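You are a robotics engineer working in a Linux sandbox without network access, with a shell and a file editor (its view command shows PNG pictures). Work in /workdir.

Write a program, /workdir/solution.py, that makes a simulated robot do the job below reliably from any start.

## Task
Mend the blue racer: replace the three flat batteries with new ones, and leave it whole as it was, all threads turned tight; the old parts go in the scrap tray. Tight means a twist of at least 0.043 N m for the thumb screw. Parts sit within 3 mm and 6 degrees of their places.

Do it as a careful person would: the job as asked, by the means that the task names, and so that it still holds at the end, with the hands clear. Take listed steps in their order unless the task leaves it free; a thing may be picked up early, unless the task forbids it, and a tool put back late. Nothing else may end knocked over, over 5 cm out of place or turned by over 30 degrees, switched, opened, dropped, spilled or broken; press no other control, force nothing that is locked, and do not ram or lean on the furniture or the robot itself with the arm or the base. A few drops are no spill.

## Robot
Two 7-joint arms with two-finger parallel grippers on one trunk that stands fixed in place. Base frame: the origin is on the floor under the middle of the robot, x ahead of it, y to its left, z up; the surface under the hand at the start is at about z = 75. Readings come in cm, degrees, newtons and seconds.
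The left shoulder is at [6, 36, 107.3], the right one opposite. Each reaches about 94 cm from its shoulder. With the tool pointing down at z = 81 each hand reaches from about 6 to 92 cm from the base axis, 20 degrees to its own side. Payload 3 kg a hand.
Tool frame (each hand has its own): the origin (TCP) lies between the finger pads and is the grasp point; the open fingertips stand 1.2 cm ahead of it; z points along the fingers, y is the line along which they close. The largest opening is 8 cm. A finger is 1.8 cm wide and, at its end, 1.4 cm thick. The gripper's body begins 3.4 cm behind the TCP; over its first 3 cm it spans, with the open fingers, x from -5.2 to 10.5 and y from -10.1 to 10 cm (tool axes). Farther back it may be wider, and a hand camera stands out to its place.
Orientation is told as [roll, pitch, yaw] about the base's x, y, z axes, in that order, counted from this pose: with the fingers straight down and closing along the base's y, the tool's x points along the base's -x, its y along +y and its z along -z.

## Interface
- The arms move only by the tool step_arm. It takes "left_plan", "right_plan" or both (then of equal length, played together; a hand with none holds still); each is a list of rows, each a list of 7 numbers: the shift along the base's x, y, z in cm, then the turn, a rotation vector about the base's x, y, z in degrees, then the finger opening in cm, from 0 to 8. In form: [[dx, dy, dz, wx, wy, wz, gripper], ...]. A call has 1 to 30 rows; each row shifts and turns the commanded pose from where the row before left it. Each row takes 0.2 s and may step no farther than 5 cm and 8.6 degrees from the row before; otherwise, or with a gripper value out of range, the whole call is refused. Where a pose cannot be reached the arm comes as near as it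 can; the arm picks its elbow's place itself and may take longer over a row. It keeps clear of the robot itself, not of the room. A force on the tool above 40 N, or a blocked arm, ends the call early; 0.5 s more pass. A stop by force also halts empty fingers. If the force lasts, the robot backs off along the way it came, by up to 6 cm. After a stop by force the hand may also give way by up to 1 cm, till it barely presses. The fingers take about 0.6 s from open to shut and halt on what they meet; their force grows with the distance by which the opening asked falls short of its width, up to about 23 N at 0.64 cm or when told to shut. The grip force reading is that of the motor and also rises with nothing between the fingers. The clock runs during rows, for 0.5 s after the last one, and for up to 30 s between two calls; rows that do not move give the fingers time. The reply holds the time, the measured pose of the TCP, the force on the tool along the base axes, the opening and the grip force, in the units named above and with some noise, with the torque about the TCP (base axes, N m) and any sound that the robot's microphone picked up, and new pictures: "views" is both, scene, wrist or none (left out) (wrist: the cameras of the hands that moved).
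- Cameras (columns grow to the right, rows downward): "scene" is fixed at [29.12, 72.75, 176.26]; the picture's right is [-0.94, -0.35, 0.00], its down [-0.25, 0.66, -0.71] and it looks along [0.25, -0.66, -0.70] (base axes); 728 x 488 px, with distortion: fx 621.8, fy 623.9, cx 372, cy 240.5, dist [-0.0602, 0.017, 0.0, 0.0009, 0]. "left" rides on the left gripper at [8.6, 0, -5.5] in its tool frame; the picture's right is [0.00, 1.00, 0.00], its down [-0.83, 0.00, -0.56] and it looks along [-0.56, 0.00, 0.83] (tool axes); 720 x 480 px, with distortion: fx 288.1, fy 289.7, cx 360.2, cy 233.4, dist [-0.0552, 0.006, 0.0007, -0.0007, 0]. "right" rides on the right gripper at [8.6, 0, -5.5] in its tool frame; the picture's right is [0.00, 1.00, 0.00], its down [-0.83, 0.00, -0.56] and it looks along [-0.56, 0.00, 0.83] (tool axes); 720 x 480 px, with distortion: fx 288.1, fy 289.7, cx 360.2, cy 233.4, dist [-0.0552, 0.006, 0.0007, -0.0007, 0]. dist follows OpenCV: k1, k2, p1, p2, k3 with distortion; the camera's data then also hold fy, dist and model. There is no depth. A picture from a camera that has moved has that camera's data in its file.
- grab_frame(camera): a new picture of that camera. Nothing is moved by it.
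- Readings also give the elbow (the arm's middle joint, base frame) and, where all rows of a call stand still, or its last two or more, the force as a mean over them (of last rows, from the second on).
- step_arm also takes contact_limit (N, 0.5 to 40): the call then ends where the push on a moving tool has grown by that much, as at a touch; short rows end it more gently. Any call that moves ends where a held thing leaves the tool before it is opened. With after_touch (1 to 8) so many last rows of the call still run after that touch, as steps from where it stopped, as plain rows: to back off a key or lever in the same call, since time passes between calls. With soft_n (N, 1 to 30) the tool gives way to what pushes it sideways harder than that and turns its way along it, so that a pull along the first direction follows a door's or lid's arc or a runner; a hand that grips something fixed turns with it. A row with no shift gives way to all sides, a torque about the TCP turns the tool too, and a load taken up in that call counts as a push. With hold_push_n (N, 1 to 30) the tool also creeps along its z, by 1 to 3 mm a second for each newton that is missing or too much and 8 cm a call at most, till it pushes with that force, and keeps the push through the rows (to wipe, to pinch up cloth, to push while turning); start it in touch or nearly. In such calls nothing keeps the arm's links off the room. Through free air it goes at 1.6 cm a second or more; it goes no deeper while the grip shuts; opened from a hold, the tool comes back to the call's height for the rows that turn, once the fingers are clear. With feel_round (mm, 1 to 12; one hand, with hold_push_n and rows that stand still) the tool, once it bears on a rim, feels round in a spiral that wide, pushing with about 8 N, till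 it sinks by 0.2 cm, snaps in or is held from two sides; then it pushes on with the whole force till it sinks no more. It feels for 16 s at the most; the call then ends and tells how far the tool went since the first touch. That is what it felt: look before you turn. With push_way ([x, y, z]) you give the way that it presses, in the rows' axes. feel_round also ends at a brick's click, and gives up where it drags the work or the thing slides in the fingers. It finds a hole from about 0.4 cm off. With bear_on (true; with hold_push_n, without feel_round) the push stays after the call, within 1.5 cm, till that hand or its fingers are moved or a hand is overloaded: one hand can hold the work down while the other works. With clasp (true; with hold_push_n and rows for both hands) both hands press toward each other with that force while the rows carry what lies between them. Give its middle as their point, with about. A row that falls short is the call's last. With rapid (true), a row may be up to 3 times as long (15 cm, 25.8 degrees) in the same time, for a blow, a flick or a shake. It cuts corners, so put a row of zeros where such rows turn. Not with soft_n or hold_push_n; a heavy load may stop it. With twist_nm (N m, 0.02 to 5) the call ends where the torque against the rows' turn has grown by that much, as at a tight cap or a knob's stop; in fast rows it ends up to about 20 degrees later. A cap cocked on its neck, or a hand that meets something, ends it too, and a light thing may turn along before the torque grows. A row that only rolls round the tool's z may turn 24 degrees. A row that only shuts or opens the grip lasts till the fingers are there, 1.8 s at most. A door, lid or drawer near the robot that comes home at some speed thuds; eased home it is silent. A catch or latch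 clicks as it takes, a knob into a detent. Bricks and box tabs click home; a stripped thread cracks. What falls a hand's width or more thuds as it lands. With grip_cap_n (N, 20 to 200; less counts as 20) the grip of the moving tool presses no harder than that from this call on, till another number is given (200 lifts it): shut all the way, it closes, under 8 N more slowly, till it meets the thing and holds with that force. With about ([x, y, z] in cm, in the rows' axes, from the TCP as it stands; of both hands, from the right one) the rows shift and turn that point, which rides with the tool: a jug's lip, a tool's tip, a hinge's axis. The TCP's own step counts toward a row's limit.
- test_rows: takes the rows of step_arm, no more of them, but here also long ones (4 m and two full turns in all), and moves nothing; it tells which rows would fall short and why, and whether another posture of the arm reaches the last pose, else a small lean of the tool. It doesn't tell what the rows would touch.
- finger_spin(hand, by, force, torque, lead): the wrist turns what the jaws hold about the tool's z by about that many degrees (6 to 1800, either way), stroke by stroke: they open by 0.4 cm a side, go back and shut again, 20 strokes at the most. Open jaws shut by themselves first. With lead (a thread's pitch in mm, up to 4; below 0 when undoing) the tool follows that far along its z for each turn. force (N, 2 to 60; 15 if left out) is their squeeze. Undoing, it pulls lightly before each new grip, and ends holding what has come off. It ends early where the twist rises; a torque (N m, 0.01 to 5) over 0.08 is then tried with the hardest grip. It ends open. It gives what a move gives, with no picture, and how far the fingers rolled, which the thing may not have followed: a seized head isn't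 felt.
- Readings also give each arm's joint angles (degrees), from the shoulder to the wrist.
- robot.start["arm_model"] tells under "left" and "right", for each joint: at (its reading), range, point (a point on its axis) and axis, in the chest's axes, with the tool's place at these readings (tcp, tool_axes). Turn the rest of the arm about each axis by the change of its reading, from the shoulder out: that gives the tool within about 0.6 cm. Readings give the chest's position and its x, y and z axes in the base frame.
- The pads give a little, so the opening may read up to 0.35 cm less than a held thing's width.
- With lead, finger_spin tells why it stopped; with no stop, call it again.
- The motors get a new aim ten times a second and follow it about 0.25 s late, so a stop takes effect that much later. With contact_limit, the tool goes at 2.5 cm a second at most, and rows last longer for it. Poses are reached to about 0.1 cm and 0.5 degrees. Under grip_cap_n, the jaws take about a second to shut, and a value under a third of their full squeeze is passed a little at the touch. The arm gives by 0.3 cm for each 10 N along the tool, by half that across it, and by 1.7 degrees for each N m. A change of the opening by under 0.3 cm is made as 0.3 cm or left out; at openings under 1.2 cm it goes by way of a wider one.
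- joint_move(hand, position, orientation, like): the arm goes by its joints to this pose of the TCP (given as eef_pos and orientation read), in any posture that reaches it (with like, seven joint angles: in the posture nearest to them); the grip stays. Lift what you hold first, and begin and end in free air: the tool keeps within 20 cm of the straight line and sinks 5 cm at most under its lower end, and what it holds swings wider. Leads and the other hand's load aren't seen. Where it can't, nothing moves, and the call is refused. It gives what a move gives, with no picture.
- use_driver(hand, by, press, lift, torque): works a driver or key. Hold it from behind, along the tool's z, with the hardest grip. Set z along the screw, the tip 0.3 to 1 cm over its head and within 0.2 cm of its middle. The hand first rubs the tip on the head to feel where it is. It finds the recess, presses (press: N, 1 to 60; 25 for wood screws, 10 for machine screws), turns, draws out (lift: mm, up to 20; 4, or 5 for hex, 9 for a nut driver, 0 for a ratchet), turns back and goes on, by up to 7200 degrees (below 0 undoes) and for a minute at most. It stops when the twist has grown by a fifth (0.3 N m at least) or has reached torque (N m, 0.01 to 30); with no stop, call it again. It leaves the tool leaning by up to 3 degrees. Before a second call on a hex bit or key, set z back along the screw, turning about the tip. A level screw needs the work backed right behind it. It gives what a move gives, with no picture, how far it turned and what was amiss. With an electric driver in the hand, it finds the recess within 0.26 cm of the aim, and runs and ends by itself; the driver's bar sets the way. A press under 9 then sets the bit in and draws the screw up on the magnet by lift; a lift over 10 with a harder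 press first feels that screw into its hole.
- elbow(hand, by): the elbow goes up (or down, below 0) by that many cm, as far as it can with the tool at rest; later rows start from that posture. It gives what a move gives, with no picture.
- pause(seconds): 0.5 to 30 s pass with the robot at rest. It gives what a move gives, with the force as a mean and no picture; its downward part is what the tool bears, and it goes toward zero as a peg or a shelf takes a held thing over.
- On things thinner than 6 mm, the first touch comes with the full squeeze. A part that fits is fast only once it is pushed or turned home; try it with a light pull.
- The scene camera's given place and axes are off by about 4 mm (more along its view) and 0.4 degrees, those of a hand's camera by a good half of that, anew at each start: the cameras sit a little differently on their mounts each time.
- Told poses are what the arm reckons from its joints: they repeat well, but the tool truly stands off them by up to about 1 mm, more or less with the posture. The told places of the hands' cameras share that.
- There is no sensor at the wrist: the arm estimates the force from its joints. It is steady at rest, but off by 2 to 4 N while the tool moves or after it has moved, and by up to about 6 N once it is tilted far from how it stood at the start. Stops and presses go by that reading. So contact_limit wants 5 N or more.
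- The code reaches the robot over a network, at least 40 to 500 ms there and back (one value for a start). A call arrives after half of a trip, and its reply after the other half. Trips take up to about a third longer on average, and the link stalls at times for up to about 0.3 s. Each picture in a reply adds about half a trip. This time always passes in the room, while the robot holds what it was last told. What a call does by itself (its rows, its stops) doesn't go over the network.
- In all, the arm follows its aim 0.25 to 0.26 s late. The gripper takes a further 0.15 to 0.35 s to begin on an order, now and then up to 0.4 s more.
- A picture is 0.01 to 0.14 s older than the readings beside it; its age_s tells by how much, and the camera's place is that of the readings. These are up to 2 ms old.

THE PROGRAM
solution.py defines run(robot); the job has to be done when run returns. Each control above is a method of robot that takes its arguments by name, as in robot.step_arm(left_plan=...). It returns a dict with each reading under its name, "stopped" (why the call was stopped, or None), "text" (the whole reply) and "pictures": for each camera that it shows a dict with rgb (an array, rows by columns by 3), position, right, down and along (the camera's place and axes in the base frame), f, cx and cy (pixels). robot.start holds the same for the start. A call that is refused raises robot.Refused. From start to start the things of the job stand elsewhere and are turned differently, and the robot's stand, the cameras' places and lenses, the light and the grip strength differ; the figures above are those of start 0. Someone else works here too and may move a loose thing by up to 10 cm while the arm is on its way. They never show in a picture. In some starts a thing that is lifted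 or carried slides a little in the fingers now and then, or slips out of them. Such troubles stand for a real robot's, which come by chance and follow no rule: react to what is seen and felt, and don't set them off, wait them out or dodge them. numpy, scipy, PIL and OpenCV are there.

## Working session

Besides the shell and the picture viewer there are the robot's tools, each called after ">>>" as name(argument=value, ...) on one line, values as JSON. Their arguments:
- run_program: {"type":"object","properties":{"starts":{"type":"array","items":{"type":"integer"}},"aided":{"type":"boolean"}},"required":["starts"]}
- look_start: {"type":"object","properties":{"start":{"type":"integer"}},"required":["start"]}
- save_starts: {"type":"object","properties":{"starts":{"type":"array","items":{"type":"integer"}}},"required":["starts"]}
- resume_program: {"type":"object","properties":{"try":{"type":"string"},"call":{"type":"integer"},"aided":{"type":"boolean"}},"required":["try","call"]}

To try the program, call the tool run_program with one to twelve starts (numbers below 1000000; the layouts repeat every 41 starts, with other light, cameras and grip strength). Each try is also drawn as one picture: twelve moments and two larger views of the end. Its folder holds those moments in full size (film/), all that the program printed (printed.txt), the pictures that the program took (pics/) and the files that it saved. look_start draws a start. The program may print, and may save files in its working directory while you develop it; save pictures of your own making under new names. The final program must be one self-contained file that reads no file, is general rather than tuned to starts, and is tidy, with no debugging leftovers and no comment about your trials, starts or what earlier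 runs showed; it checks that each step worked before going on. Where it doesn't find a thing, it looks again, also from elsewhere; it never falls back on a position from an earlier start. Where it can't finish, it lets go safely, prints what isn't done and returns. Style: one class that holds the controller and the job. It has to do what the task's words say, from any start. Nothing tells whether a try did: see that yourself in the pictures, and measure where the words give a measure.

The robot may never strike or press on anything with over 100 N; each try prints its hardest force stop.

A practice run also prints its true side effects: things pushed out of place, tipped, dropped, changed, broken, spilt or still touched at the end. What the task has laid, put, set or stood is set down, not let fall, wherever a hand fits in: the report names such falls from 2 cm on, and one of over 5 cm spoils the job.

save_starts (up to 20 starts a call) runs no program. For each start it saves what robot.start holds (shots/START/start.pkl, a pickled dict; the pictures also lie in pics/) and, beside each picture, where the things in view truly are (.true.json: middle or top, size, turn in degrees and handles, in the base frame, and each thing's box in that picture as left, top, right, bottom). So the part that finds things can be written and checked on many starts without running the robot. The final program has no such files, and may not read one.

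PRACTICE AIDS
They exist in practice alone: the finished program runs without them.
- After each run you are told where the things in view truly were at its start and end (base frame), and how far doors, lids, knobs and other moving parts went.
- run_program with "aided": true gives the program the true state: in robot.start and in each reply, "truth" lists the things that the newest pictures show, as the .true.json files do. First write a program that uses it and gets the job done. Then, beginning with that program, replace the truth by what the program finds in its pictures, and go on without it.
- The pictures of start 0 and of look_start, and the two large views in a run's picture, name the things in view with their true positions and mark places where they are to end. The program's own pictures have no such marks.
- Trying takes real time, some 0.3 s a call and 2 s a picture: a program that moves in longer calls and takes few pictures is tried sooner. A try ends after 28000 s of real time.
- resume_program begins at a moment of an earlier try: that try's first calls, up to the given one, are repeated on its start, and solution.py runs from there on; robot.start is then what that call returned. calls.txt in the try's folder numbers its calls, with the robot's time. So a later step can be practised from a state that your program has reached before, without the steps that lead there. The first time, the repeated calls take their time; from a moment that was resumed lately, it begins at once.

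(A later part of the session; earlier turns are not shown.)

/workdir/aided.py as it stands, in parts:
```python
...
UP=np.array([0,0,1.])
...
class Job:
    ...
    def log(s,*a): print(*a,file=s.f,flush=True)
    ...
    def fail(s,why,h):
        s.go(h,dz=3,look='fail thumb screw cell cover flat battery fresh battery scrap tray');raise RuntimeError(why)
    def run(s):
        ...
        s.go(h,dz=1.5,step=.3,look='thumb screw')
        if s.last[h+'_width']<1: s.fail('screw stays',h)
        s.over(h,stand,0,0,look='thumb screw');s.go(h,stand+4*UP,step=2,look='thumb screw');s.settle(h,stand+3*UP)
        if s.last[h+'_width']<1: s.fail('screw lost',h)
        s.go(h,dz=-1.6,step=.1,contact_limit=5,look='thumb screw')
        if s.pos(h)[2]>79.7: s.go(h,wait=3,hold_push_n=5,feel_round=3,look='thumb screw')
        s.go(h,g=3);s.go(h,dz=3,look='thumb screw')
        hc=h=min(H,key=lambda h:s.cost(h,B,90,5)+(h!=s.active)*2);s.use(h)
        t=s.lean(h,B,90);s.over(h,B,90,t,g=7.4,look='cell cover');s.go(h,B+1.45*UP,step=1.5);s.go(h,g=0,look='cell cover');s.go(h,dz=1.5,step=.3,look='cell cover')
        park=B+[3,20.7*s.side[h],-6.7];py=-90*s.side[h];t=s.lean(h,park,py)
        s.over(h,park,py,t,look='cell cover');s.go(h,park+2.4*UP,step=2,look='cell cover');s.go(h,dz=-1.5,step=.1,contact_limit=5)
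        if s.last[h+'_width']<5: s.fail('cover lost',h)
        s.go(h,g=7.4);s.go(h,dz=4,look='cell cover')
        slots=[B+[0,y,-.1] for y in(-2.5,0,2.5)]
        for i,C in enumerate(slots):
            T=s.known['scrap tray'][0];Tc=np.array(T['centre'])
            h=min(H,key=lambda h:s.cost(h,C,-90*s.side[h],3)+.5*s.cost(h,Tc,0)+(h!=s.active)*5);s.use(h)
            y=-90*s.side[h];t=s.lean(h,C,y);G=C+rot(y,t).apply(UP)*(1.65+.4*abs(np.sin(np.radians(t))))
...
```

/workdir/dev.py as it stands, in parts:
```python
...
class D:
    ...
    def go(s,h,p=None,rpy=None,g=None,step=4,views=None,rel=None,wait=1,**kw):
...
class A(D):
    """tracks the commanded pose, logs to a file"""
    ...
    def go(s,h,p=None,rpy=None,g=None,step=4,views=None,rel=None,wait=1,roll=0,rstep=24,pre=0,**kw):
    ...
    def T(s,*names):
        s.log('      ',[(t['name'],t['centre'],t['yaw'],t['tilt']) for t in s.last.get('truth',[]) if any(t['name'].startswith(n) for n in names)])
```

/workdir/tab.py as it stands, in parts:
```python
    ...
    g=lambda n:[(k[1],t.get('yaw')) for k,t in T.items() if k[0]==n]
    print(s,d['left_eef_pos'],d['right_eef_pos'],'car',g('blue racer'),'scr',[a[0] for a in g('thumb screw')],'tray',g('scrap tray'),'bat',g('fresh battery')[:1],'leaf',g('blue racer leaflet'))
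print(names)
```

>>> resume_program(try="018_start1", call=57, aided=true)

```text
start 1: the program ran to its end; ended at 245 s after 45 calls; force stops 0; side effects: none; picture: runs/021_start1/film.png
truly, at the start (base frame, cm): fresh battery middle [69.3, -14.7, 77.7], turned -90.0 degrees; fresh battery middle [69.3, -18.5, 77.7], turned -90.0 degrees; fresh battery middle [69.3, -22.3, 77.7], turned -90.0 degrees; cell cover middle [78.3, 1.1, 83.6], turned -90.0 degrees; thumb screw middle [78.3, -3.9, 83.5], turned -90.0 degrees; rally scrap top [70.5, 22.7, 76.8], turned -90.0 degrees; scrap tray middle [70.5, 22.7, 77.9], turned -90.0 degrees; blue racer middle [78.3, 1.8, 80.5], turned -90.0 degrees
truly, at the end (base frame, cm): fresh battery middle [69.3, -14.7, 77.7], turned -90.0 degrees; fresh battery middle [69.3, -18.5, 77.7], turned -90.0 degrees; fresh battery middle [69.3, -22.3, 77.7], turned -90.0 degrees; cell cover middle [78.2, 1.1, 83.6], turned -90.0 degrees; thumb screw middle [67.0, -8.4, 77.7], turned -161.0 degrees; rally scrap top [70.5, 22.7, 76.8], turned -90.0 degrees; blue racer middle [78.3, 1.9, 80.5], turned -90.0 degrees; battery job board middle [75.5, 2.0, 78.6], turned -90.0 degrees; scrap tray middle [70.5, 22.7, 77.9], turned -90.0 degrees; test button middle [100.0, 12.0, 77.0], slid to -0.0 (shut 0.0, open 0.3); tester spring middle [102.6, 14.5, 77.5], slid to -0.0 (shut 0.0, open 0.3); battery tester middle [104.0, 12.0, 76.5], turned -90.0 degrees; blue racer leaflet middle [102.3, -19.5, 88.3], turned -91.0 degrees; screwdriver middle [94.2, 26.3, 75.8], turned -70.0 degrees; charger switch middle [110.0, 29.4, 77.9], slid to 0.0 (shut 0.0, open 1.4); green box lid middle [119.7, 12.9, 77.8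], turned to -0.0 degrees (shut 0.0, open 115.0)
truly, parts that move: test button slides from 0 (shut) to 3 (open) mm: -0 at the start, -0 to -0 on the way, -0 at the end; tester spring slides from 0 (shut) to 3 (open) mm: -0 at the start, -0 to -0 on the way, -0 at the end; charger switch slides from 0 (shut) to 14 (open) mm: 0 at the start, 0 to 0 on the way, 0 at the end; green box lid turns from 0 (shut) to 115 (open) degrees: -0 at the start, -0 to -0 on the way, -0 at the end
5.81 32.3 
c7 [78.33, 2.01, 84.52] [-0.1, -0.1, 90.0] F [-2.1, 0.0, 3.0] Mz -0.03 w 5.81 32.8 
cap 32
c9 [78.33, 2.0, 84.51] [-0.2, -0.1, 90.0] F [-0.4, -0.4, -0.1] Mz -0.13 w 5.81 28.0 
c10 [78.26, 2.02, 84.91] [-0.2, 0.0, 90.0] F [-0.9, -0.4, -3.9] Mz -0.23 w 5.81 28.4 
c11 [78.33, 1.99, 84.54] [-0.2, -0.1, 90.0] F [-2.2, 0.0, 3.7] Mz 0.0 w 5.81 28.6 
cap 28
c13 [78.26, 2.02, 84.53] [-0.2, -0.1, 89.9] F [-1.8, -0.3, 0.6] Mz -0.12 w 5.85 24.7 
c14 [78.28, 2.0, 84.91] [-0.2, 0.0, 90.0] F [-1.1, 0.0, -3.8] Mz -0.24 w 5.85 24.2 
c15 [78.32, 1.99, 84.52] [-0.2, -0.1, 90.0] F [-2.6, 0.9, 3.1] Mz 0.04 w 5.85 24.8 
cap 24
c17 [78.32, 1.98, 84.51] [-0.2, -0.1, 90.0] F [-1.0, -0.3, 0.5] Mz -0.06 w 5.81 20.9 
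c18 [78.26, 2.01, 84.92] [-0.2, 0.0, 90.0] F [-1.0, -0.9, -4.2] Mz -0.19 w 5.81 20.6 
c19 [78.28, 1.99, 84.51] [-0.2, -0.1, 90.0] F [-2.2, 0.4, 3.1] Mz 0.09 w 5.81 20.8 
cap 20
c21 [78.27, 1.99, 84.61] [-0.2, -0.1, 90.0] F [-1.2, 0.4, 3.1] Mz -0.01 w 5.85 20.7 
c22 [78.27, 2.0, 84.85] [-0.2, 0.0, 90.0] F [-0.6, -0.3, -3.5] Mz -0.11 w 5.85 20.4 
c23 [78.29, 1.99, 84.62] [-0.2, -0.1, 90.0] F [-2.3, 0.4, 4.8] Mz 0.02 w 5.85 19.8 
cap 200
c25 [78.29, 2.01, 84.53] [-0.2, -0.1, 90.0] F [-0.6, -0.8, 0.8] Mz 0.1 w 5.81 41.8 
c26 [78.25, 2.02, 84.91] [-0.2, 0.0, 90.0] F [-0.8, -0.5, -3.7] Mz -0.04 w 5.81 41.7 
c27 [78.27, 2.0, 84.53] [-0.2, -0.1, 90.0] F [-2.6, -0.1, 3.3] Mz 0.17 w 5.81 41.5 
cap 20
c29 [78.28, 1.99, 84.61] [-0.2, -0.1, 90.0] F [-1.1, -0.6, 2.8] Mz -0.03 w 5.85 21.1 
c30 [78.23, 2.01, 84.88] [-0.2, 0.0, 90.0] F [-1.3, 0.0, -3.8] Mz -0.06 w 5.85 21.0 
c31 [78.29, 1.98, 84.61] [-0.2, -0.1, 90.0] F [-3.1, 0.6, 4.8] Mz 0.02 w 5.85 20.2 
cap 30
c33 [78.29, 1.99, 84.51] [-0.2, -0.1, 90.0] F [-0.8, -0.7, 0.8] Mz 0.05 w 5.81 28.5 
c34 [78.27, 1.99, 84.93] [-0.2, 0.0, 90.0] F [-1.3, -0.6, -3.9] Mz -0.1 w 5.81 28.3 
c35 [78.29, 2.0, 84.51] [-0.2, -0.1, 90.0] F [-2.8, 0.4, 3.8] Mz 0.03 w 5.81 28.0 
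cap 20
c37 [78.27, 2.0, 84.54] [-0.2, -0.1, 90.0] F [-1.4, 0.0, 0.1] Mz -0.06 w 5.85 20.4 
c38 [78.26, 2.01, 84.92] [-0.2, 0.0, 90.0] F [-1.1, 0.3, -4.3] Mz -0.13 w 5.85 20.7 
c39 [78.29, 2.0, 84.54] [-0.2, -0.1, 90.0] F [-2.3, 0.9, 3.3] Mz 0.04 w 5.85 20.8 
cap 20
c41 [78.28, 2.02, 84.55] [-0.2, -0.1, 90.0] F [-1.2, 0.3, 0.7] Mz -0.01 w 5.85 20.4 
c42 [78.24, 2.03, 84.89] [-0.2, 0.0, 90.0] F [-0.7, -0.2, -3.4] Mz -0.14 w 5.85 20.4 
c43 [78.28, 2.03, 84.54] [-0.2, -0.1, 90.0] F [-2.1, 1.0, 3.6] Mz 0.06 w 5.85 20.8 
       [('cell cover', [78.2, 1.1, 83.6], -90.0, 0)]
```

```bash
cd /workdir && cat > solution.py <<'E'
import sys;sys.path.insert(0,'/workdir')
from dev import *
def run(robot):
    a=A(robot);h='left';P=np.array([78.3,2,84.55]);R=Rot.from_euler('z',90,degrees=True)
    a.c[h]=(P,R)
    M={'quick.6':[[0,0,.6,0,0,0]],'quick1.2':[[0,0,1.2,0,0,0]],
     'tiltx+':[[0,0,.1,1,0,0]]*3,'tiltx-':[[0,0,.1,-1,0,0]]*3,'tilty':[[0,0,.1,0,1.5,0]]*3,
     'twist':[[0,0,.1,0,0,.7]]*3,'latx':[[-.1,0,.1,0,0,0]]*3,'laty':[[0,.1,.1,0,0,0]]*3}
    for rep in range(2):
      for k,m in M.items():
        a.go(h,g=0,wait=3,grip_cap_n=20)
        r=a.r.step_arm(left_plan=[x+[0] for x in m]+[[0]*7]*3)
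        print(k,'POP' if 'pop' in r['text'] else '-',r['left_wrist_force'],r['left_moment'],r['stopped'],end=' | ')
        r=a.r.step_arm(left_plan=[[-y for y in x]+[0] for x in m if any(x[3:]) or any(x[:2])]+[[0]*7]*2)
        print('POP' if 'pop' in r['text'] else '-',end=' ')
        if 'quick' in k: a.c[h]=(P+m[0][:3],R)
        r=a.go(h,[78.3,2,84.1],step=.1,contact_limit=17);print('snap' in r['text'])
        a.go(h,P,rpy=[0,0,90],g=7,pre=2)
    a.go(h,views='wrist');a.T('cell')
E
```

```text
(no output)
```

>>> resume_program(try="018_start1", call=57, aided=true)

```text
start 1: the program ran to its end; ended at 316 s after 81 calls; force stops 0; side effects: none; picture: runs/022_start1/film.png
truly, at the start (base frame, cm): fresh battery middle [69.3, -14.7, 77.7], turned -90.0 degrees; fresh battery middle [69.3, -18.5, 77.7], turned -90.0 degrees; fresh battery middle [69.3, -22.3, 77.7], turned -90.0 degrees; cell cover middle [78.3, 1.1, 83.6], turned -90.0 degrees; thumb screw middle [78.3, -3.9, 83.5], turned -90.0 degrees; rally scrap top [70.5, 22.7, 76.8], turned -90.0 degrees; scrap tray middle [70.5, 22.7, 77.9], turned -90.0 degrees; blue racer middle [78.3, 1.8, 80.5], turned -90.0 degrees
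truly, at the end (base frame, cm): fresh battery middle [69.3, -14.7, 77.7], turned -90.0 degrees; fresh battery middle [69.3, -18.5, 77.7], turned -90.0 degrees; fresh battery middle [69.3, -22.3, 77.7], turned -90.0 degrees; cell cover middle [78.2, 1.0, 83.6], turned -90.0 degrees; thumb screw middle [67.0, -8.4, 77.7], turned -161.0 degrees; rally scrap top [70.5, 22.7, 76.8], turned -90.0 degrees; blue racer middle [78.2, 1.8, 80.5], turned -90.0 degrees; battery job board middle [75.4, 2.0, 78.6], turned -90.0 degrees; scrap tray middle [70.5, 22.7, 77.9], turned -90.0 degrees; test button middle [100.0, 12.0, 77.0], slid to -0.0 (shut 0.0, open 0.3); tester spring middle [102.6, 14.5, 77.5], slid to -0.0 (shut 0.0, open 0.3); battery tester middle [104.0, 12.0, 76.5], turned -90.0 degrees; screwdriver middle [94.2, 26.3, 75.8], turned -70.0 degrees; blue racer leaflet middle [102.3, -19.5, 88.3], turned -91.0 degrees; charger switch middle [110.0, 29.4, 77.9], slid to 0.0 (shut 0.0, open 1.4); green box lid middle [119.7, 12.9, 77.8], turned to -0.0 degrees (shut 0.0, open 115.0)
truly, parts that move: test button slides from 0 (shut) to 3 (open) mm: -0 at the start, -0 to -0 on the way, -0 at the end; tester spring slides from 0 (shut) to 3 (open) mm: -0 at the start, -0 to -0 on the way, -0 at the end; charger switch slides from 0 (shut) to 14 (open) mm: 0 at the start, 0 to 0 on the way, 0 at the end; green box lid turns from 0 (shut) to 115 (open) degrees: -0 at the start, -0 to -0 on the way, -0 at the end
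quick.6 POP [-0.7, 0.5, -0.2] [0.12, -0.06, -0.2] None | - True
quick1.2 POP [-0.5, -0.6, 0.4] [0.02, -0.07, 0.0] None | - True
tiltx+ POP [0.0, 0.1, 0.9] [-0.14, -0.14, -0.07] None | - False
tiltx- POP [-0.6, -1.0, 0.9] [0.09, -0.16, -0.05] None | - True
tilty POP [5.6, -4.5, 0.5] [0.11, -0.18, 0.09] None | - False
twist - [6.1, -0.7, -3.9] [0.02, 0.0, -0.5] None | - False
latx POP [6.5, -1.0, -0.4] [0.22, -0.03, -0.19] None | - False
laty POP [-1.4, -0.6, 0.2] [0.13, -0.26, -0.01] None | - True
quick.6 POP [-1.3, -0.4, 0.1] [0.08, -0.07, 0.04] None | - True
quick1.2 POP [-1.0, -0.5, 0.6] [0.09, -0.07, 0.14] None | - True
tiltx+ POP [0.3, -0.1, 0.5] [-0.06, 0.01, 0.14] None | - False
tiltx- - [3.7, 0.1, -0.9] [0.25, -0.05, -0.14] None | - False
tilty POP [2.6, 0.6, 3.1] [-0.05, -0.19, -0.02] None | - False
twist POP [0.2, 0.2, 0.9] [-0.11, 0.0, -0.22] None | - False
latx - [3.4, 0.3, 0.5] [0.05, -0.17, -0.07] None | - False
laty - [-0.5, -0.2, 0.2] [-0.12, -0.17, -0.04] None | - False
```

```bash
cd /workdir && python3 - <<'E'
s=open('aided.py').read()
old="s.go(h,g=0,look='cell cover');s.go(h,dz=1.5,step=.3,look='cell cover')\n        park"
new="""s.go(h,g=0,grip_cap_n=22,wait=2,look='cell cover')
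        for lift in(.8,1.5,2.5):
            r=s.go(h,dz=lift,look='cell cover')
            if 'pop' in r['text']: break
            s.go(h,dz=-lift,step=.3)
        else: s.fail('no pop',h)
        park"""
assert old in s
open('aided.py','w').write(s.replace(old,new))
E
cp aided.py solution.py
```

```text
(no output)
```

>>> run_program(starts=[2,3,4,5,6,7], aided=true)

```text
start 2: the program ran to its end; ended at 147 s after 57 calls; force stops 0; side effects: rally car was pushed out of place; rally cover is still touched; picture: runs/023_start2/film.png
truly, at the start (base frame, cm): fresh battery middle [59.3, -24.7, 77.7], turned -90.0 degrees; fresh battery middle [59.3, -28.5, 77.7], turned -90.0 degrees; fresh battery middle [59.3, -32.3, 77.7], turned -90.0 degrees; cell cover middle [68.3, -8.9, 83.6], turned -90.0 degrees; thumb screw middle [68.3, -13.9, 83.5], turned -90.0 degrees; rally scrap top [60.5, 12.7, 76.8], turned -90.0 degrees; scrap tray middle [60.5, 12.7, 77.9], turned -90.0 degrees; blue racer middle [68.3, -8.2, 80.5], turned -90.0 degrees; battery job board middle [65.5, -8.0, 78.6], turned -90.0 degrees
truly, at the end (base frame, cm): fresh battery middle [59.3, -24.7, 77.7], turned -90.0 degrees; fresh battery middle [59.3, -28.5, 77.7], turned -90.0 degrees; fresh battery middle [59.3, -32.3, 77.7], turned -90.0 degrees; cell cover middle [68.2, -9.0, 86.6], turned -90.0 degrees; thumb screw middle [56.9, -18.6, 77.7], turned -152.0 degrees; rally scrap top [60.5, 12.7, 76.8], turned -90.0 degrees; blue racer middle [68.3, -8.2, 83.4], turned -90.0 degrees; battery job board middle [65.5, -8.0, 78.6], turned -90.0 degrees; scrap tray middle [60.5, 12.7, 77.9], turned -90.0 degrees; test button middle [90.0, 2.0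, 77.0], slid to -0.0 (shut 0.0, open 0.3); tester spring middle [92.6, 4.5, 77.5], slid to -0.0 (shut 0.0, open 0.3); blue racer leaflet middle [93.0, -25.0, 88.3], turned -90.0 degrees; battery tester middle [94.0, 2.0, 76.5], turned -90.0 degrees; screwdriver middle [84.2, 16.3, 75.8], turned -70.0 degrees; rechargeable battery middle [108.0, 3.4, 75.9], turned -84.0 degrees; charger switch middle [100.0, 19.4, 77.9], slid to 0.0 (shut 0.0, open 1.4)
truly, parts that move: test button slides from 0 (shut) to 3 (open) mm: -0 at the start, -0 to -0 on the way, -0 at the end; tester spring slides from 0 (shut) to 3 (open) mm: -0 at the start, -0 to -0 on the way, -0 at the end; charger switch slides from 0 (shut) to 14 (open) mm: 0 at the start, 0 to 0 on the way, 0 at the end
no pop

start 3: the program ran to its end; ended at 443 s after 188 calls; force stops 0; side effects: none; picture: runs/023_start3/film.png
truly, at the start (base frame, cm): fresh battery middle [64.3, -19.7, 77.7], turned -90.0 degrees; fresh battery middle [64.3, -23.5, 77.7], turned -90.0 degrees; fresh battery middle [64.3, -27.3, 77.7], turned -90.0 degrees; cell cover middle [73.3, -3.9, 83.6], turned -90.0 degrees; thumb screw middle [73.3, -8.9, 83.5], turned -90.0 degrees; rally scrap top [65.5, 17.7, 76.8], turned -90.0 degrees; scrap tray middle [65.5, 17.7, 77.9], turned -90.0 degrees; blue racer middle [73.3, -3.2, 80.5], turned -90.0 degrees; battery job board middle [70.5, -3.0, 78.6], turned -90.0 degrees
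truly, at the end (base frame, cm): fresh battery middle [73.3, -5.5, 83.0], turned -90.0 degrees; fresh battery middle [73.3, -3.0, 83.0], turned 90.0 degrees; fresh battery middle [73.3, -0.5, 83.0], turned -90.0 degrees; cell cover middle [73.3, -3.9, 83.6], turned -90.0 degrees; thumb screw middle [73.3, -8.9, 83.5], turned 67.0 degrees; flat battery middle [65.5, 17.8, 77.5], turned 0.0 degrees; flat battery middle [67.6, 17.7, 77.5], turned 180.0 degrees; rally scrap top [65.5, 17.7, 76.8], turned -90.0 degrees; blue racer middle [73.3, -3.1, 80.5], turned -90.0 degrees; battery job board middle [70.5, -3.0, 78.6], turned -90.0 degrees; blue racer leaflet middle [95.6, -22.2, 88.3], turned -92.0 degrees; test button middle [95.0, 7.0, 77.0], slid to -0.0 (shut 0.0, open 0.3); scrap tray middle [65.5, 17.7, 77.9], turned -90.0 degrees; tester spring middle [97.6, 9.5, 77.5], slid to -0.0 (shut 0.0, open 0.3); battery tester middle [99.0, 7.0, 76.5], turned -90.0 degrees; screwdriver middle [89.2, 21.3, 75.8], turned -70.0 degrees
truly, parts that move: test button slides from 0 (shut) to 3 (open) mm: -0 at the start, -0 to -0 on the way, -0 at the end; tester needle turns from 0 (shut) to 85 (open) degrees: 0 at the start, 0 to 0 on the way, 0 at the end; tester spring slides from 0 (shut) to 3 (open) mm: -0 at the start, -0 to -0 on the way, -0 at the end; charger switch slides from 0 (shut) to 14 (open) mm: 0 at the start, 0 to 0 on the way, 0 at the end

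start 4: the program ran to its end; ended at 121 s after 52 calls; force stops 0; side effects: rally cover is still touched; picture: runs/023_start4/film.png
truly, at the start (base frame, cm): fresh battery middle [59.3, -4.7, 77.7], turned -90.0 degrees; fresh battery middle [59.3, -8.5, 77.7], turned -90.0 degrees; fresh battery middle [59.3, -12.3, 77.7], turned -90.0 degrees; cell cover middle [68.3, 11.1, 83.6], turned -90.0 degrees; thumb screw middle [68.3, 6.1, 83.5], turned -90.0 degrees; rally scrap top [60.5, 32.7, 76.8], turned -90.0 degrees; scrap tray middle [60.5, 32.7, 77.9], turned -90.0 degrees; blue racer middle [68.3, 11.8, 80.5], turned -90.0 degrees; battery job board middle [65.5, 12.0, 78.6], turned -90.0 degrees; screwdriver middle [84.2, 36.3, 75.8], turned -70.0 degrees; blue racer leaflet middle [90.6, -11.4, 88.3], turned -94.0 degrees; test button middle [90.0, 22.0, 77.0], slid to -0.0 (shut 0.0, open 0.3)
truly, at the end (base frame, cm): fresh battery middle [59.3, -4.7, 77.7], turned -90.0 degrees; fresh battery middle [59.3, -8.5, 77.7], turned -90.0 degrees; fresh battery middle [59.3, -12.3, 77.7], turned -90.0 degrees; cell cover middle [68.2, 11.1, 86.7], turned -90.0 degrees; thumb screw middle [56.9, 1.5, 77.7], turned -16.0 degrees; rally scrap top [60.5, 32.7, 76.8], turned -90.0 degrees; blue racer middle [68.2, 11.8, 83.5], turned -90.0 degrees; battery job board middle [65.5, 12.0, 78.6], turned -90.0 degrees; scrap tray middle [60.5, 32.7, 77.9], turned -90.0 degrees; test button middle [90.0, 22.0, 77.0], slid to -0.0 (shut 0.0, open 0.3); tester spring middle [92.6, 24.5, 77.5], slid to -0.0 (shut 0.0, open 0.3); battery tester middle [94.0, 22.0, 76.5], turned -90.0 degrees; blue racer leaflet middle [90.6, -11.4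, 88.3], turned -94.0 degrees; screwdriver middle [84.2, 36.3, 75.8], turned -70.0 degrees; rechargeable battery middle [108.0, 23.4, 75.9], turned -84.0 degrees; charger switch middle [100.0, 39.4, 77.9], slid to 0.0 (shut 0.0, open 1.4)
truly, parts that move: test button slides from 0 (shut) to 3 (open) mm: -0 at the start, -0 to -0 on the way, -0 at the end; tester spring slides from 0 (shut) to 3 (open) mm: -0 at the start, -0 to -0 on the way, -0 at the end; charger switch slides from 0 (shut) to 14 (open) mm: 0 at the start, 0 to 0 on the way, 0 at the end
no pop

start 5: the program ran to its end; ended at 428 s after 190 calls; force stops 0; side effects: none; picture: runs/023_start5/film.png
truly, at the start (base frame, cm): fresh battery middle [59.3, -19.7, 77.7], turned -90.0 degrees; fresh battery middle [59.3, -23.5, 77.7], turned -90.0 degrees; fresh battery middle [59.3, -27.3, 77.7], turned -90.0 degrees; cell cover middle [68.3, -3.9, 83.6], turned -90.0 degrees; thumb screw middle [68.3, -8.9, 83.5], turned -90.0 degrees; rally scrap top [60.5, 17.7, 76.8], turned -90.0 degrees; scrap tray middle [60.5, 17.7, 77.9], turned -90.0 degrees; blue racer middle [68.3, -3.2, 80.5], turned -90.0 degrees; screwdriver middle [84.2, 21.3, 75.8], turned -70.0 degrees; battery job board middle [65.5, -3.0, 78.6], turned -90.0 degrees; test button middle [90.0, 7.0, 77.0], slid to -0.0 (shut 0.0, open 0.3); duster middle [84.0, 43.0, 75.3], its own corners [[75.4, 49.5, 75.1], [75.4, 48.9, 75.3], [75.8, 49.0, 75.4], [76.2, 49.3, 75.6]], 27% lying open; battery tester middle [94.0, 7.0, 76.5], turned -90.0 degrees; charger switch middle [100.0, 24.4, 77.9], slid to 0.0 (shut 0.0, open 1.4)
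truly, at the end (base frame, cm): fresh battery middle [68.4, -5.5, 83.0], turned -90.0 degrees; cell cover middle [68.3, -3.9, 83.6], turned -90.0 degrees; thumb screw middle [68.3, -8.9, 83.5], turned 73.0 degrees; flat battery middle [58.4, 17.6, 77.5], turned 180.0 degrees; flat battery middle [60.6, 17.8, 77.5], turned -1.0 degrees; flat battery middle [62.7, 17.6, 77.5], turned 179.0 degrees; rally scrap top [60.5, 17.7, 76.8], turned -90.0 degrees; blue racer middle [68.3, -3.1, 80.5], turned -90.0 degrees; battery job board middle [65.5, -3.0, 78.6], turned -90.0 degrees; blue racer leaflet middle [93.0, -20.0, 88.3], turned -90.0 degrees; test button middle [90.0, 7.0, 77.0], slid to -0.0 (shut 0.0, open 0.3); scrap tray middle [60.5, 17.7, 77.9], turned -90.0 degrees; tester spring middle [92.6, 9.5, 77.5], slid to -0.0 (shut 0.0, open 0.3); battery tester middle [94.0, 7.0, 76.5], turned -90.0 degrees; screwdriver middle [84.2, 21.3, 75.8], turned -70.0 degrees
truly, parts that move: test button slides from 0 (shut) to 3 (open) mm: -0 at the start, -0 to -0 on the way, -0 at the end; charger switch slides from 0 (shut) to 14 (open) mm: 0 at the start, 0 to 0 on the way, 0 at the end; tester spring slides from 0 (shut) to 3 (open) mm: -0 at the start, -0 to -0 on the way, -0 at the end

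start 6: the program ran to its end; ended at 120 s after 44 calls; force stops 0; side effects: none; picture: runs/023_start6/film.png
truly, at the start (base frame, cm): fresh battery middle [54.3, -19.7, 77.7], turned -90.0 degrees; fresh battery middle [54.3, -23.5, 77.7], turned -90.0 degrees; fresh battery middle [54.3, -27.3, 77.7], turned -90.0 degrees; cell cover middle [63.3, -3.9, 83.6], turned -90.0 degrees; thumb screw middle [63.3, -8.9, 83.5], turned -90.0 degrees; rally scrap top [55.5, 17.7, 76.8], turned -90.0 degrees; scrap tray middle [55.5, 17.7, 77.9], turned -90.0 degrees; blue racer middle [63.3, -3.2, 80.5], turned -90.0 degrees; battery job board middle [60.5, -3.0, 78.6], turned -90.0 degrees; screwdriver middle [79.2, 21.3, 75.8], turned -70.0 degrees; test button middle [85.0, 7.0, 77.0], slid to -0.0 (shut 0.0, open 0.3); battery tester middle [89.0, 7.0, 76.5], turned -90.0 degrees
truly, at the end (base frame, cm): fresh battery middle [54.3, -19.7, 77.7], turned -90.0 degrees; fresh battery middle [54.3, -23.5, 77.7], turned -90.0 degrees; fresh battery middle [54.3, -27.3, 77.7], turned -90.0 degrees; cell cover middle [63.3, -3.9, 83.6], turned -90.0 degrees; thumb screw middle [46.7, -13.9, 75.8], turned 89.0 degrees; rally scrap top [55.5, 17.7, 76.8], turned -90.0 degrees; battery job board middle [60.5, -3.0, 78.6], turned -90.0 degrees; blue racer middle [63.3, -3.2, 80.5], turned -90.0 degrees; scrap tray middle [55.5, 17.7, 77.9], turned -90.0 degrees; blue racer leaflet middle [86.3, -27.5, 88.3], turned -88.0 degrees; test button middle [85.0, 7.0, 77.0], slid to -0.0 (shut 0.0, open 0.3); battery tester middle [89.0, 7.0, 76.5], turned -90.0 degrees
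truly, parts that move: test button slides from 0 (shut) to 3 (open) mm: -0 at the start, -0 to -0 on the way, -0 at the end; tester needle turns from 0 (shut) to 85 (open) degrees: 0 at the start, 0 to 0 on the way, 0 at the end; tester spring slides from 0 (shut) to 3 (open) mm: -0 at the start, -0 to -0 on the way, -0 at the end
screw lost

start 7: the program ran to its end; ended at 445 s after 205 calls; force stops 0; side effects: none; picture: runs/023_start7/film.png
truly, at the start (base frame, cm): fresh battery middle [54.3, -14.7, 77.7], turned -90.0 degrees; fresh battery middle [54.3, -18.5, 77.7], turned -90.0 degrees; fresh battery middle [54.3, -22.3, 77.7], turned -90.0 degrees; cell cover middle [63.3, 1.1, 83.6], turned -90.0 degrees; thumb screw middle [63.3, -3.9, 83.5], turned -90.0 degrees; rally scrap top [55.5, 22.7, 76.8], turned -90.0 degrees; blue racer middle [63.3, 1.8, 80.5], turned -90.0 degrees; scrap tray middle [55.5, 22.7, 77.9], turned -90.0 degrees; battery job board middle [60.5, 2.0, 78.6], turned -90.0 degrees; screwdriver middle [79.2, 26.3, 75.8], turned -70.0 degrees; test button middle [85.0, 12.0, 77.0], slid to -0.0 (shut 0.0, open 0.3); blue racer leaflet middle [86.0, -20.7, 88.3], turned -89.0 degrees; battery tester middle [89.0, 12.0, 76.5], turned -90.0 degrees
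truly, at the end (base frame, cm): cell cover middle [63.3, 1.1, 83.6], turned -91.0 degrees; thumb screw middle [63.2, -3.9, 83.5], turned 59.0 degrees; flat battery middle [53.4, 22.6, 77.5], turned -180.0 degrees; flat battery middle [55.5, 22.8, 77.5], turned 1.0 degrees; flat battery middle [57.7, 22.7, 77.5], turned -180.0 degrees; rally scrap top [55.5, 22.7, 76.8], turned -90.0 degrees; blue racer middle [63.3, 1.9, 80.5], turned -91.0 degrees; battery job board middle [60.5, 2.0, 78.6], turned -90.0 degrees; blue racer leaflet middle [86.0, -20.7, 88.3], turned -89.0 degrees; test button middle [85.0, 12.0, 77.0], slid to -0.0 (shut 0.0, open 0.3); scrap tray middle [55.5, 22.7, 77.9], turned -90.0 degrees; battery tester middle [89.0, 12.0, 76.5], turned -90.0 degrees; screwdriver middle [79.2, 26.3, 75.8], turned -70.0 degrees
truly, parts that move: test button slides from 0 (shut) to 3 (open) mm: -0 at the start, -0 to -0 on the way, -0 at the end; tester spring slides from 0 (shut) to 3 (open) mm: -0 at the start, -0 to -0 on the way, -0 at the end; charger switch slides from 0 (shut) to 14 (open) mm: 0 at the start, 0 to 0 on the way, 0 at the end; green box lid turns from 0 (shut) to 115 (open) degrees: -0 at the start, -0 to -0 on the way, -0 at the end; front charger spring slides from 0 (shut) to 3 (open) mm: -0 at the start, -0 to -0 on the way, -0 at the end; tester needle turns from 0 (shut) to 85 (open) degrees: 0 at the start, 0 to 0 on the way, 0 at the end
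```

```bash
cd /workdir; for s in 2 4; do echo == $s; grep -v '^   ' runs/023_start$s/log.txt | tail -10 | cut -c1-200; done; echo == 6; tail -22 runs/023_start6/log.txt | cut -c1-260; for s in 3 5 7; do echo == $s; grep -B3 pop runs/023_start$s/log.txt | grep -v '^   '| cut -c1-200;grep -i "left the\|thud" runs/023_start$s/log.txt | cut -c1-250; done
```

```text
== 2
c48 130.5 r cell cover[68.3, -8.0, 88.6, 90.0, 0.0] [68.32, -7.99, 88.63] [0.3, -0.3, 90.3] F [-0.6, -0.1, -0.6] w 7.37 0.1 j7 -50.1  
c49 132.3 r go[68.3, -8.0, 84.55, 90.0, 0.0] [68.31, -7.96, 84.53] [0.3, -0.3, 90.2] F [-0.2, -1.4, 2.1] w 7.37 0.0 j7 -49.0  
c50 134.2 r cell cover[68.3, -8.0, 84.55, 90.0, 0.0] [68.31, -7.98, 84.55] [0.2, -0.3, 90.2] F [1.7, 0.3, 1.7] w 5.85 21.2 j7 -49.0  ['heard: pop']
c51 135.6 r cell cover[68.3, -8.0, 85.35, 90.0, 0.0] [68.3, -7.97, 85.3] [0.3, -0.3, 90.1] F [0.4, 0.1, 0.5] w 5.85 21.2 j7 -49.2  
c52 137.3 r go[68.3, -8.0, 84.55, 90.0, 0.0] [68.34, -7.97, 84.55] [0.3, -0.4, 90.2] F [0.8, 1.7, 0.5] w 5.85 21.3 j7 -49.2  ['heard: snap']
c53 138.6 r cell cover[68.3, -8.0, 86.05, 90.0, 0.0] [68.33, -8.05, 85.92] [0.2, -0.2, 90.2] F [0.1, -0.7, -3.0] w 5.85 21.5 j7 -49.5  
c54 140.8 r go[68.3, -8.0, 84.55, 90.0, 0.0] [68.35, -8.01, 84.57] [0.3, -0.4, 90.2] F [-0.6, 0.0, -3.5] w 5.85 21.2 j7 -49.2  
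c55 142.1 r cell cover[68.3, -8.0, 87.05, 90.0, 0.0] [68.34, -8.06, 86.98] [0.3, -0.3, 90.1] F [-1.2, 0.9, -2.9] w 5.85 20.7 j7 -49.9  
c56 145.1 r go[68.3, -8.0, 84.55, 90.0, 0.0] [68.31, -7.97, 84.57] [0.3, -0.4, 90.2] F [0.1, 0.0, -0.6] w 5.85 21.2 j7 -49.4  
c57 146.4 r fail thumb screw cell cover flat battery fresh battery scrap tray[68.3, -8.0, 87.55, 90.0, 0.0] [68.31, -8.02, 87.51] [0.3, -0.3, 90.1] F [1.7, -0.2, -4.1] w 5.85 21.0 j7 -50.1  
== 4
c43 105.7 l cell cover[68.3, 12.0, 88.6, 90.0, 0.0] [68.24, 12.05, 88.61] [0.0, 0.4, 90.0] F [-0.2, -0.5, -0.2] w 7.42 0.1 j7 104.8  
c44 107.5 l go[68.3, 12.0, 84.55, 90.0, 0.0] [68.27, 12.04, 84.53] [-0.1, 0.3, 89.9] F [0.7, -1.1, -0.3] w 7.42 0.1 j7 104.1  
c45 109.8 l cell cover[68.3, 12.0, 84.55, 90.0, 0.0] [68.25, 12.02, 84.55] [0.0, 0.4, 89.9] F [1.4, -1.7, 0.4] w 5.85 17.6 j7 104.1  
c46 111.0 l cell cover[68.3, 12.0, 85.35, 90.0, 0.0] [68.22, 12.06, 85.26] [-0.1, 0.4, 89.9] F [0.4, -0.3, -4.8] w 5.85 18.1 j7 104.2  
c47 112.6 l go[68.3, 12.0, 84.55, 90.0, 0.0] [68.25, 12.06, 84.54] [-0.1, 0.4, 89.9] F [-0.7, -0.5, -3.5] w 5.85 17.5 j7 104.1  
c48 113.7 l cell cover[68.3, 12.0, 86.05, 90.0, 0.0] [68.17, 12.02, 86.06] [-0.1, 0.4, 89.9] F [-0.4, 0.1, -3.6] w 5.85 17.5 j7 104.3  
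c49 115.7 l go[68.3, 12.0, 84.55, 90.0, 0.0] [68.26, 12.05, 84.54] [-0.1, 0.3, 89.9] F [0.0, 0.6, -3.0] w 5.85 17.4 j7 104.1  
c50 116.8 l cell cover[68.3, 12.0, 87.05, 90.0, 0.0] [68.22, 12.01, 87.06] [-0.1, 0.4, 90.0] F [0.4, 0.6, -3.8] w 5.85 18.5 j7 104.5  
c51 119.6 l go[68.3, 12.0, 84.55, 90.0, 0.0] [68.21, 12.02, 84.54] [0.0, 0.3, 89.9] F [0.8, 0.4, -2.4] w 5.85 18.4 j7 104.1  
c52 120.7 l fail thumb screw cell cover flat battery fresh battery scrap tray[68.3, 12.0, 87.55, 90.0, 0.0] [68.24, 12.0, 87.57] [-0.1, 0.4, 89.9] F [-0.1, 0.4, -3.5] w 5.85 17.7 j7 104.6  
== 6
c28 69.8 r go[63.31, -8.91, 85.52, 214.31, 0.0] [63.37, -8.89, 85.57] [-0.1, 0.0, -145.5] F [-3.2, 0.7, 4.2] w 1.47 22.9 j7 -161.6  
c29 73.8 r go[63.31, -8.91, 85.52, -73.69, 0.0] [63.3, -8.92, 85.49] [0.1, 0.4, -73.8] F [-0.5, -0.3, 1.2] w 2.57 0.1 j7 99.7  
c30 78.1 r go[63.31, -8.91, 85.52, 214.31, 0.0] [63.3, -8.95, 85.56] [0.2, 0.2, -145.8] F [-1.3, 0.7, -1.0] w 1.5 22.8 j7 -160.9  
c31 82.2 r go[63.31, -8.91, 85.52, -73.69, 0.0] [63.31, -8.94, 85.49] [0.0, 0.0, -73.8] F [-0.3, 0.7, 0.2] w 2.59 0.0 j7 100.2  
c32 86.3 r go[63.31, -8.91, 85.52, 214.31, 0.0] [63.32, -8.9, 85.55] [0.2, -0.1, -145.5] F [2.5, 1.6, 0.9] w 1.48 23.3 j7 -161.2  
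c33 90.3 r go[63.31, -8.91, 85.52, -73.69, 0.0] [63.28, -8.92, 85.5] [-0.1, 0.4, -73.7] F [0.1, 0.1, 3.3] w 2.57 0.1 j7 99.2  
c34 94.5 r go[63.31, -8.91, 85.52, 214.31, 0.0] [63.33, -8.98, 85.57] [0.3, 0.1, -145.6] F [-2.0, -2.2, 2.5] w 1.5 23.0 j7 -161.2  
c35 98.5 r go[63.31, -8.91, 85.52, -73.69, 0.0] [63.34, -8.91, 85.46] [0.1, 0.2, -74.0] F [-0.2, 1.6, 0.5] w 2.6 0.1 j7 100.3  
c36 102.5 r thumb screw[63.31, -8.91, 85.52, 214.31, 0.0] [63.3, -8.92, 85.52] [0.2, 0.3, -145.4] F [0.7, 1.4, 3.2] w 1.48 23.5 j7 -160.9  
        T [('thumb', [63.3, -8.9, 83.9], 53.0, 0)]
c37 104.8 r thumb screw[63.31, -8.91, 87.02, 214.31, 0.0] [63.28, -8.95, 86.96] [0.3, 0.2, -145.6] F [-0.4, 1.4, -0.9] w 1.48 22.7 j7 -161.4  
        T [('thumb', [63.3, -8.9, 85.3], 53.0, 0)]
c38 106.2 r go[63.31, -8.91, 88.6, 214.31, 0.0] [63.32, -8.96, 88.59] [0.0, 0.0, -145.5] F [0.2, 0.2, -0.8] w 1.48 22.8 j7 -162.5  
c39 112.2 r thumb screw[51.9, -13.45, 88.6, 0.0, 0.0] [51.93, -13.34, 88.58] [0.1, 0.0, 0.1] F [0.7, 0.3, -0.5] w 0.0 17.6 j7 32.6 stopped in row 27 (right hand): the held thing left the tool; the commanded pose is now th ['heard: thud']
        T [('thumb', [48.1, -13.9, 77.4], 24.0, 176)]
c40 114.2 r thumb screw[51.9, -13.45, 81.6, 0.0, 0.0] [51.89, -13.46, 81.64] [0.1, 0.0, 0.1] F [-0.2, 0.9, 0.2] w 0.0 18.0 j7 38.3  
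        T [('thumb', [46.7, -13.9, 75.8], 89.0, 90)]
c41 115.7 r go[51.91, -13.44, 80.56, 0.0, 0.0] [51.92, -13.5, 80.59] [0.1, 0.0, 0.1] F [1.6, 1.7, 1.8] w 0.0 18.4 j7 39.0  
c42 116.9 r go[51.89, -13.39, 80.57, 0.0, 0.0] [51.92, -13.5, 80.59] [0.1, 0.0, 0.1] F [1.7, 1.7, 1.8] w 0.0 17.9 j7 39.0  
c43 118.2 r go[51.87, -13.34, 80.58, 0.0, 0.0] [51.82, -13.35, 80.59] [0.1, 0.0, 0.1] F [1.9, 0.2, 2.2] w 0.0 17.8 j7 39.2  
c44 119.4 r fail thumb screw cell cover flat battery fresh battery scrap tray[51.87, -13.34, 83.58, 0.0, 0.0] [51.79, -13.4, 83.54] [0.1, 0.0, 0.1] F [0.1, 0.6, 0.3] w 0.0 18.1 j7 36.8  
        T [('fresh', [54.3, -19.7, 77.7], -90.0, 0), ('fresh', [54.3, -23.5, 77.7], -90.0, 0), ('fresh', [54.3, -27.3, 77.7], -90.0, 0), ('cell ', [63.3, -3.9, 83.6], -90.0, 0), ('thumb', [46.7, -13.9, 75.8], 89.0, 90), ('scrap', [55.5, 17.7, 77.9], -90.0, 0)]
== 3
c46 118.8 r go[73.3, -3.0, 84.55, 90.0, 0.0] [73.31, -3.02, 84.53] [0.4, 0.0, 90.3] F [0.8, -2.9, -0.7] w 7.35 0.2 j7 -52.8  
c47 120.5 r cell cover[73.3, -3.0, 84.55, 90.0, 0.0] [73.32, -3.02, 84.54] [0.3, 0.0, 90.3] F [0.8, -3.0, -0.7] w 5.84 20.9 j7 -52.8  
c48 121.6 r cell cover[73.3, -3.0, 85.35, 90.0, 0.0] [73.32, -3.01, 85.34] [0.4, -0.1, 90.3] F [0.9, -0.9, 0.4] w 5.84 20.3 j7 -52.9  ['heard: pop']
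== 5
c48 116.4 r go[68.3, -3.0, 84.55, 90.0, 0.0] [68.32, -3.03, 84.5] [0.0, -0.1, 90.0] F [1.0, 1.0, 0.0] w 7.38 0.0 j7 -47.8  
c49 118.4 r cell cover[68.3, -3.0, 84.55, 90.0, 0.0] [68.32, -3.04, 84.5] [0.0, -0.1, 90.0] F [1.3, 0.6, 0.2] w 5.87 19.3 j7 -47.8  
c50 119.5 r cell cover[68.3, -3.0, 85.35, 90.0, 0.0] [68.33, -3.0, 85.37] [0.1, -0.1, 90.0] F [0.7, 1.2, -0.5] w 5.87 20.1 j7 -48.0  ['heard: pop']
== 7
c57 126.0 r go[63.3, 2.0, 84.55, 90.0, 0.0] [63.25, 1.98, 84.57] [0.1, -0.2, 90.1] F [0.8, 0.4, -0.7] w 7.41 0.1 j7 -43.6  
c58 127.9 r cell cover[63.3, 2.0, 84.55, 90.0, 0.0] [63.27, 1.98, 84.58] [0.1, -0.2, 90.1] F [1.5, -0.1, -1.0] w 5.85 22.9 j7 -43.6  
c59 129.0 r cell cover[63.3, 2.0, 85.35, 90.0, 0.0] [63.28, 1.98, 85.36] [0.1, -0.2, 90.1] F [1.8, 0.6, -0.8] w 5.85 23.1 j7 -43.8  ['heard: pop']
```

```bash
cd /workdir && cat > solution.py <<'E'
import sys;sys.path.insert(0,'/workdir')
from dev import *
def run(robot):
    a=A(robot);h='left';P=np.array([68.3,12,84.55]);R=Rot.from_euler('z',90,degrees=True)
    a.c[h]=(P,R);on=[True]
    def call(rows,**kw):
        r=robot.step_arm(left_plan=rows,**kw);hear(r);return r
    def hear(r):
        t=r['text']
        if 'pop' in t or 'snap' in t: on[0]=t.rfind('snap')>t.rfind('pop')
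    M={'x+':[0,0,.05,.6,0,0],'x-':[0,0,.05,-.6,0,0],'y+':[0,0,.04,0,.6,0],'y-':[0,0,.04,0,-.6,0],'x+0':[0,0,0,.6,0,0],'y+0':[0,0,0,0,.6,0],'lx':[.05,0,.05,0,0,0],'ly':[0,.05,.05,0,0,0]}
    for rep in range(2):
      for k,m in M.items():
        hear(a.go(h,g=0,wait=3,grip_cap_n=20));was=on[0]
        for n in range(1,7):
            r=call([m+[0]]+[[0]*7])
            if not on[0]: break
        print(k,was,'POP' if not on[0] else '-',n,r['left_wrist_force'],r['left_moment'],end=' | ')
        call([[-y for y in m]+[0]]*n+[[0]*7]*2);print(on[0],end=' ')
        hear(a.go(h,P+[0,0,.4]));hear(a.go(h,P-[0,0,.5],step=.1,contact_limit=17));print(on[0])
        hear(a.go(h,P,rpy=[0,0,90],g=7,pre=2))
    a.go(h,views='wrist');a.T('cell')
E
```

```text
(no output)
```

>>> resume_program(try="023_start4", call=44, aided=true)

```text
start 4: the program ran to its end; ended at 377 s after 164 calls; force stops 0; side effects: none; picture: runs/024_start4/film.png
truly, at the start (base frame, cm): fresh battery middle [59.3, -4.7, 77.7], turned -90.0 degrees; fresh battery middle [59.3, -8.5, 77.7], turned -90.0 degrees; fresh battery middle [59.3, -12.3, 77.7], turned -90.0 degrees; cell cover middle [68.3, 11.1, 83.6], turned -90.0 degrees; thumb screw middle [68.3, 6.1, 83.5], turned -90.0 degrees; rally scrap top [60.5, 32.7, 76.8], turned -90.0 degrees; scrap tray middle [60.5, 32.7, 77.9], turned -90.0 degrees; blue racer middle [68.3, 11.8, 80.5], turned -90.0 degrees; battery job board middle [65.5, 12.0, 78.6], turned -90.0 degrees; screwdriver middle [84.2, 36.3, 75.8], turned -70.0 degrees; blue racer leaflet middle [90.6, -11.4, 88.3], turned -94.0 degrees; test button middle [90.0, 22.0, 77.0], slid to -0.0 (shut 0.0, open 0.3)
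truly, at the end (base frame, cm): fresh battery middle [59.3, -4.7, 77.7], turned -90.0 degrees; fresh battery middle [59.3, -8.5, 77.7], turned -90.0 degrees; fresh battery middle [59.3, -12.3, 77.7], turned -90.0 degrees; cell cover middle [68.3, 11.1, 83.6], turned -90.0 degrees; thumb screw middle [56.9, 1.5, 77.7], turned -16.0 degrees; rally scrap top [60.5, 32.7, 76.8], turned -90.0 degrees; blue racer middle [68.3, 11.9, 80.5], turned -90.0 degrees; battery job board middle [65.5, 12.0, 78.6], turned -90.0 degrees; scrap tray middle [60.5, 32.7, 77.9], turned -90.0 degrees; test button middle [90.0, 22.0, 77.0], slid to -0.0 (shut 0.0, open 0.3); tester spring middle [92.6, 24.5, 77.5], slid to -0.0 (shut 0.0, open 0.3); battery tester middle [94.0, 22.0, 76.5], turned -90.0 degrees; screwdriver middle [84.2, 36.3, 75.8], turned -70.0 degrees; blue racer leaflet middle [90.6, -11.4, 88.3], turned -94.0 degrees; rechargeable battery middle [108.0, 23.4, 75.9], turned -84.0 degrees; charger switch middle [100.0, 39.4, 77.9], slid to 0.0 (shut 0.0, open 1.4)
truly, parts that move: test button slides from 0 (shut) to 3 (open) mm: -0 at the start, -0 to -0 on the way, -0 at the end; charger switch slides from 0 (shut) to 14 (open) mm: 0 at the start, 0 to 0 on the way, 0 at the end; green box lid turns from 0 (shut) to 115 (open) degrees: -0 at the start, -0 to -0 on the way, -0 at the end; tester spring slides from 0 (shut) to 3 (open) mm: -0 at the start, -0 to -0 on the way, -0 at the end
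x+ True POP 1 [-0.6, -0.6, 0.3] [0.0, -0.06, 0.02] | False True
x- True - 6 [-0.2, -1.8, -1.4] [0.43, -0.17, -0.14] | True True
y+ True POP 3 [-0.2, -0.2, -0.1] [-0.06, -0.16, -0.19] | False True
y- True - 6 [-3.2, -2.0, -0.2] [0.16, 0.45, -0.05] | True True
x+0 True - 6 [1.5, -2.4, -1.3] [-0.19, -0.06, -0.02] | True True
y+0 True - 6 [4.6, 0.2, 2.9] [0.06, -0.45, -0.12] | True True
lx True - 6 [-2.3, 0.4, -4.1] [-0.04, 0.26, -0.19] | True True
ly True POP 3 [0.9, -2.4, -0.1] [-0.11, -0.01, -0.18] | False True
x+ True POP 4 [1.7, -2.2, 1.1] [-0.02, 0.02, -0.04] | True True
x- True - 6 [-0.1, 0.5, -1.9] [0.27, 0.09, -0.15] | True True
y+ True - 6 [7.3, -0.7, 0.0] [-0.12, -0.67, -0.11] | True True
y- True - 6 [-1.6, 0.4, -1.1] [-0.16, 0.43, -0.06] | True True
x+0 True - 6 [-1.0, -1.8, 0.2] [-0.19, -0.11, 0.03] | True True
y+0 True - 6 [3.6, -0.9, 2.6] [0.1, -0.58, -0.05] | True True
lx True POP 6 [-4.3, 0.3, -1.0] [0.16, 0.11, -0.09] | False True
ly True - 6 [0.1, -5.4, 0.3] [-0.17, -0.05, 0.03] | True True
```

```bash
cd /workdir && cat > solution.py <<'E'
import sys;sys.path.insert(0,'/workdir')
from aided import *
def run(robot):
    s=Job(robot);B=s.B=np.array([68.3,12,83.1]);s.aim['left'][3]=90;s.g['left']=7.4
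    s.go('left',dz=5);s.go('left',yaw=-90);s.go('left',B+1.45*UP,step=1.5)
    h='right';P=B+[0,-8.9,1.5]
    s.go(h,P+[0,-12,10],90,-25,g=3);s.go(h,P+[0,0,1],step=2,contact_limit=8,look='x');s.go(h,dz=-1.5,step=.1,contact_limit=6)
    r=s.go(h,wait=8,hold_push_n=15,bear_on=True,push_way=[0,0,-1],look='x')
    robot.grab_frame(camera='scene')
    for rep in range(4):
        r=s.go('left',g=0,wait=3,grip_cap_n=22)
        for i in range(12):
            r=s.go('left',dz=.05,wait=2)
            if 'pop' in r['text']: break
        s.log('R',r['right_wrist_force'],r['right_eef_pos'])
        s.go('left',B+.9*UP,step=.1,contact_limit=17);s.go('left',B+1.45*UP,g=7,pre=2)
    import re
    print('\n'.join(re.sub(r'go\[.*?\] |j7 \S+','',l)[:150] for l in open('log.txt') if not l.startswith('  ')).replace('\n\n','\n'))
E
```

```text
(no output)
```

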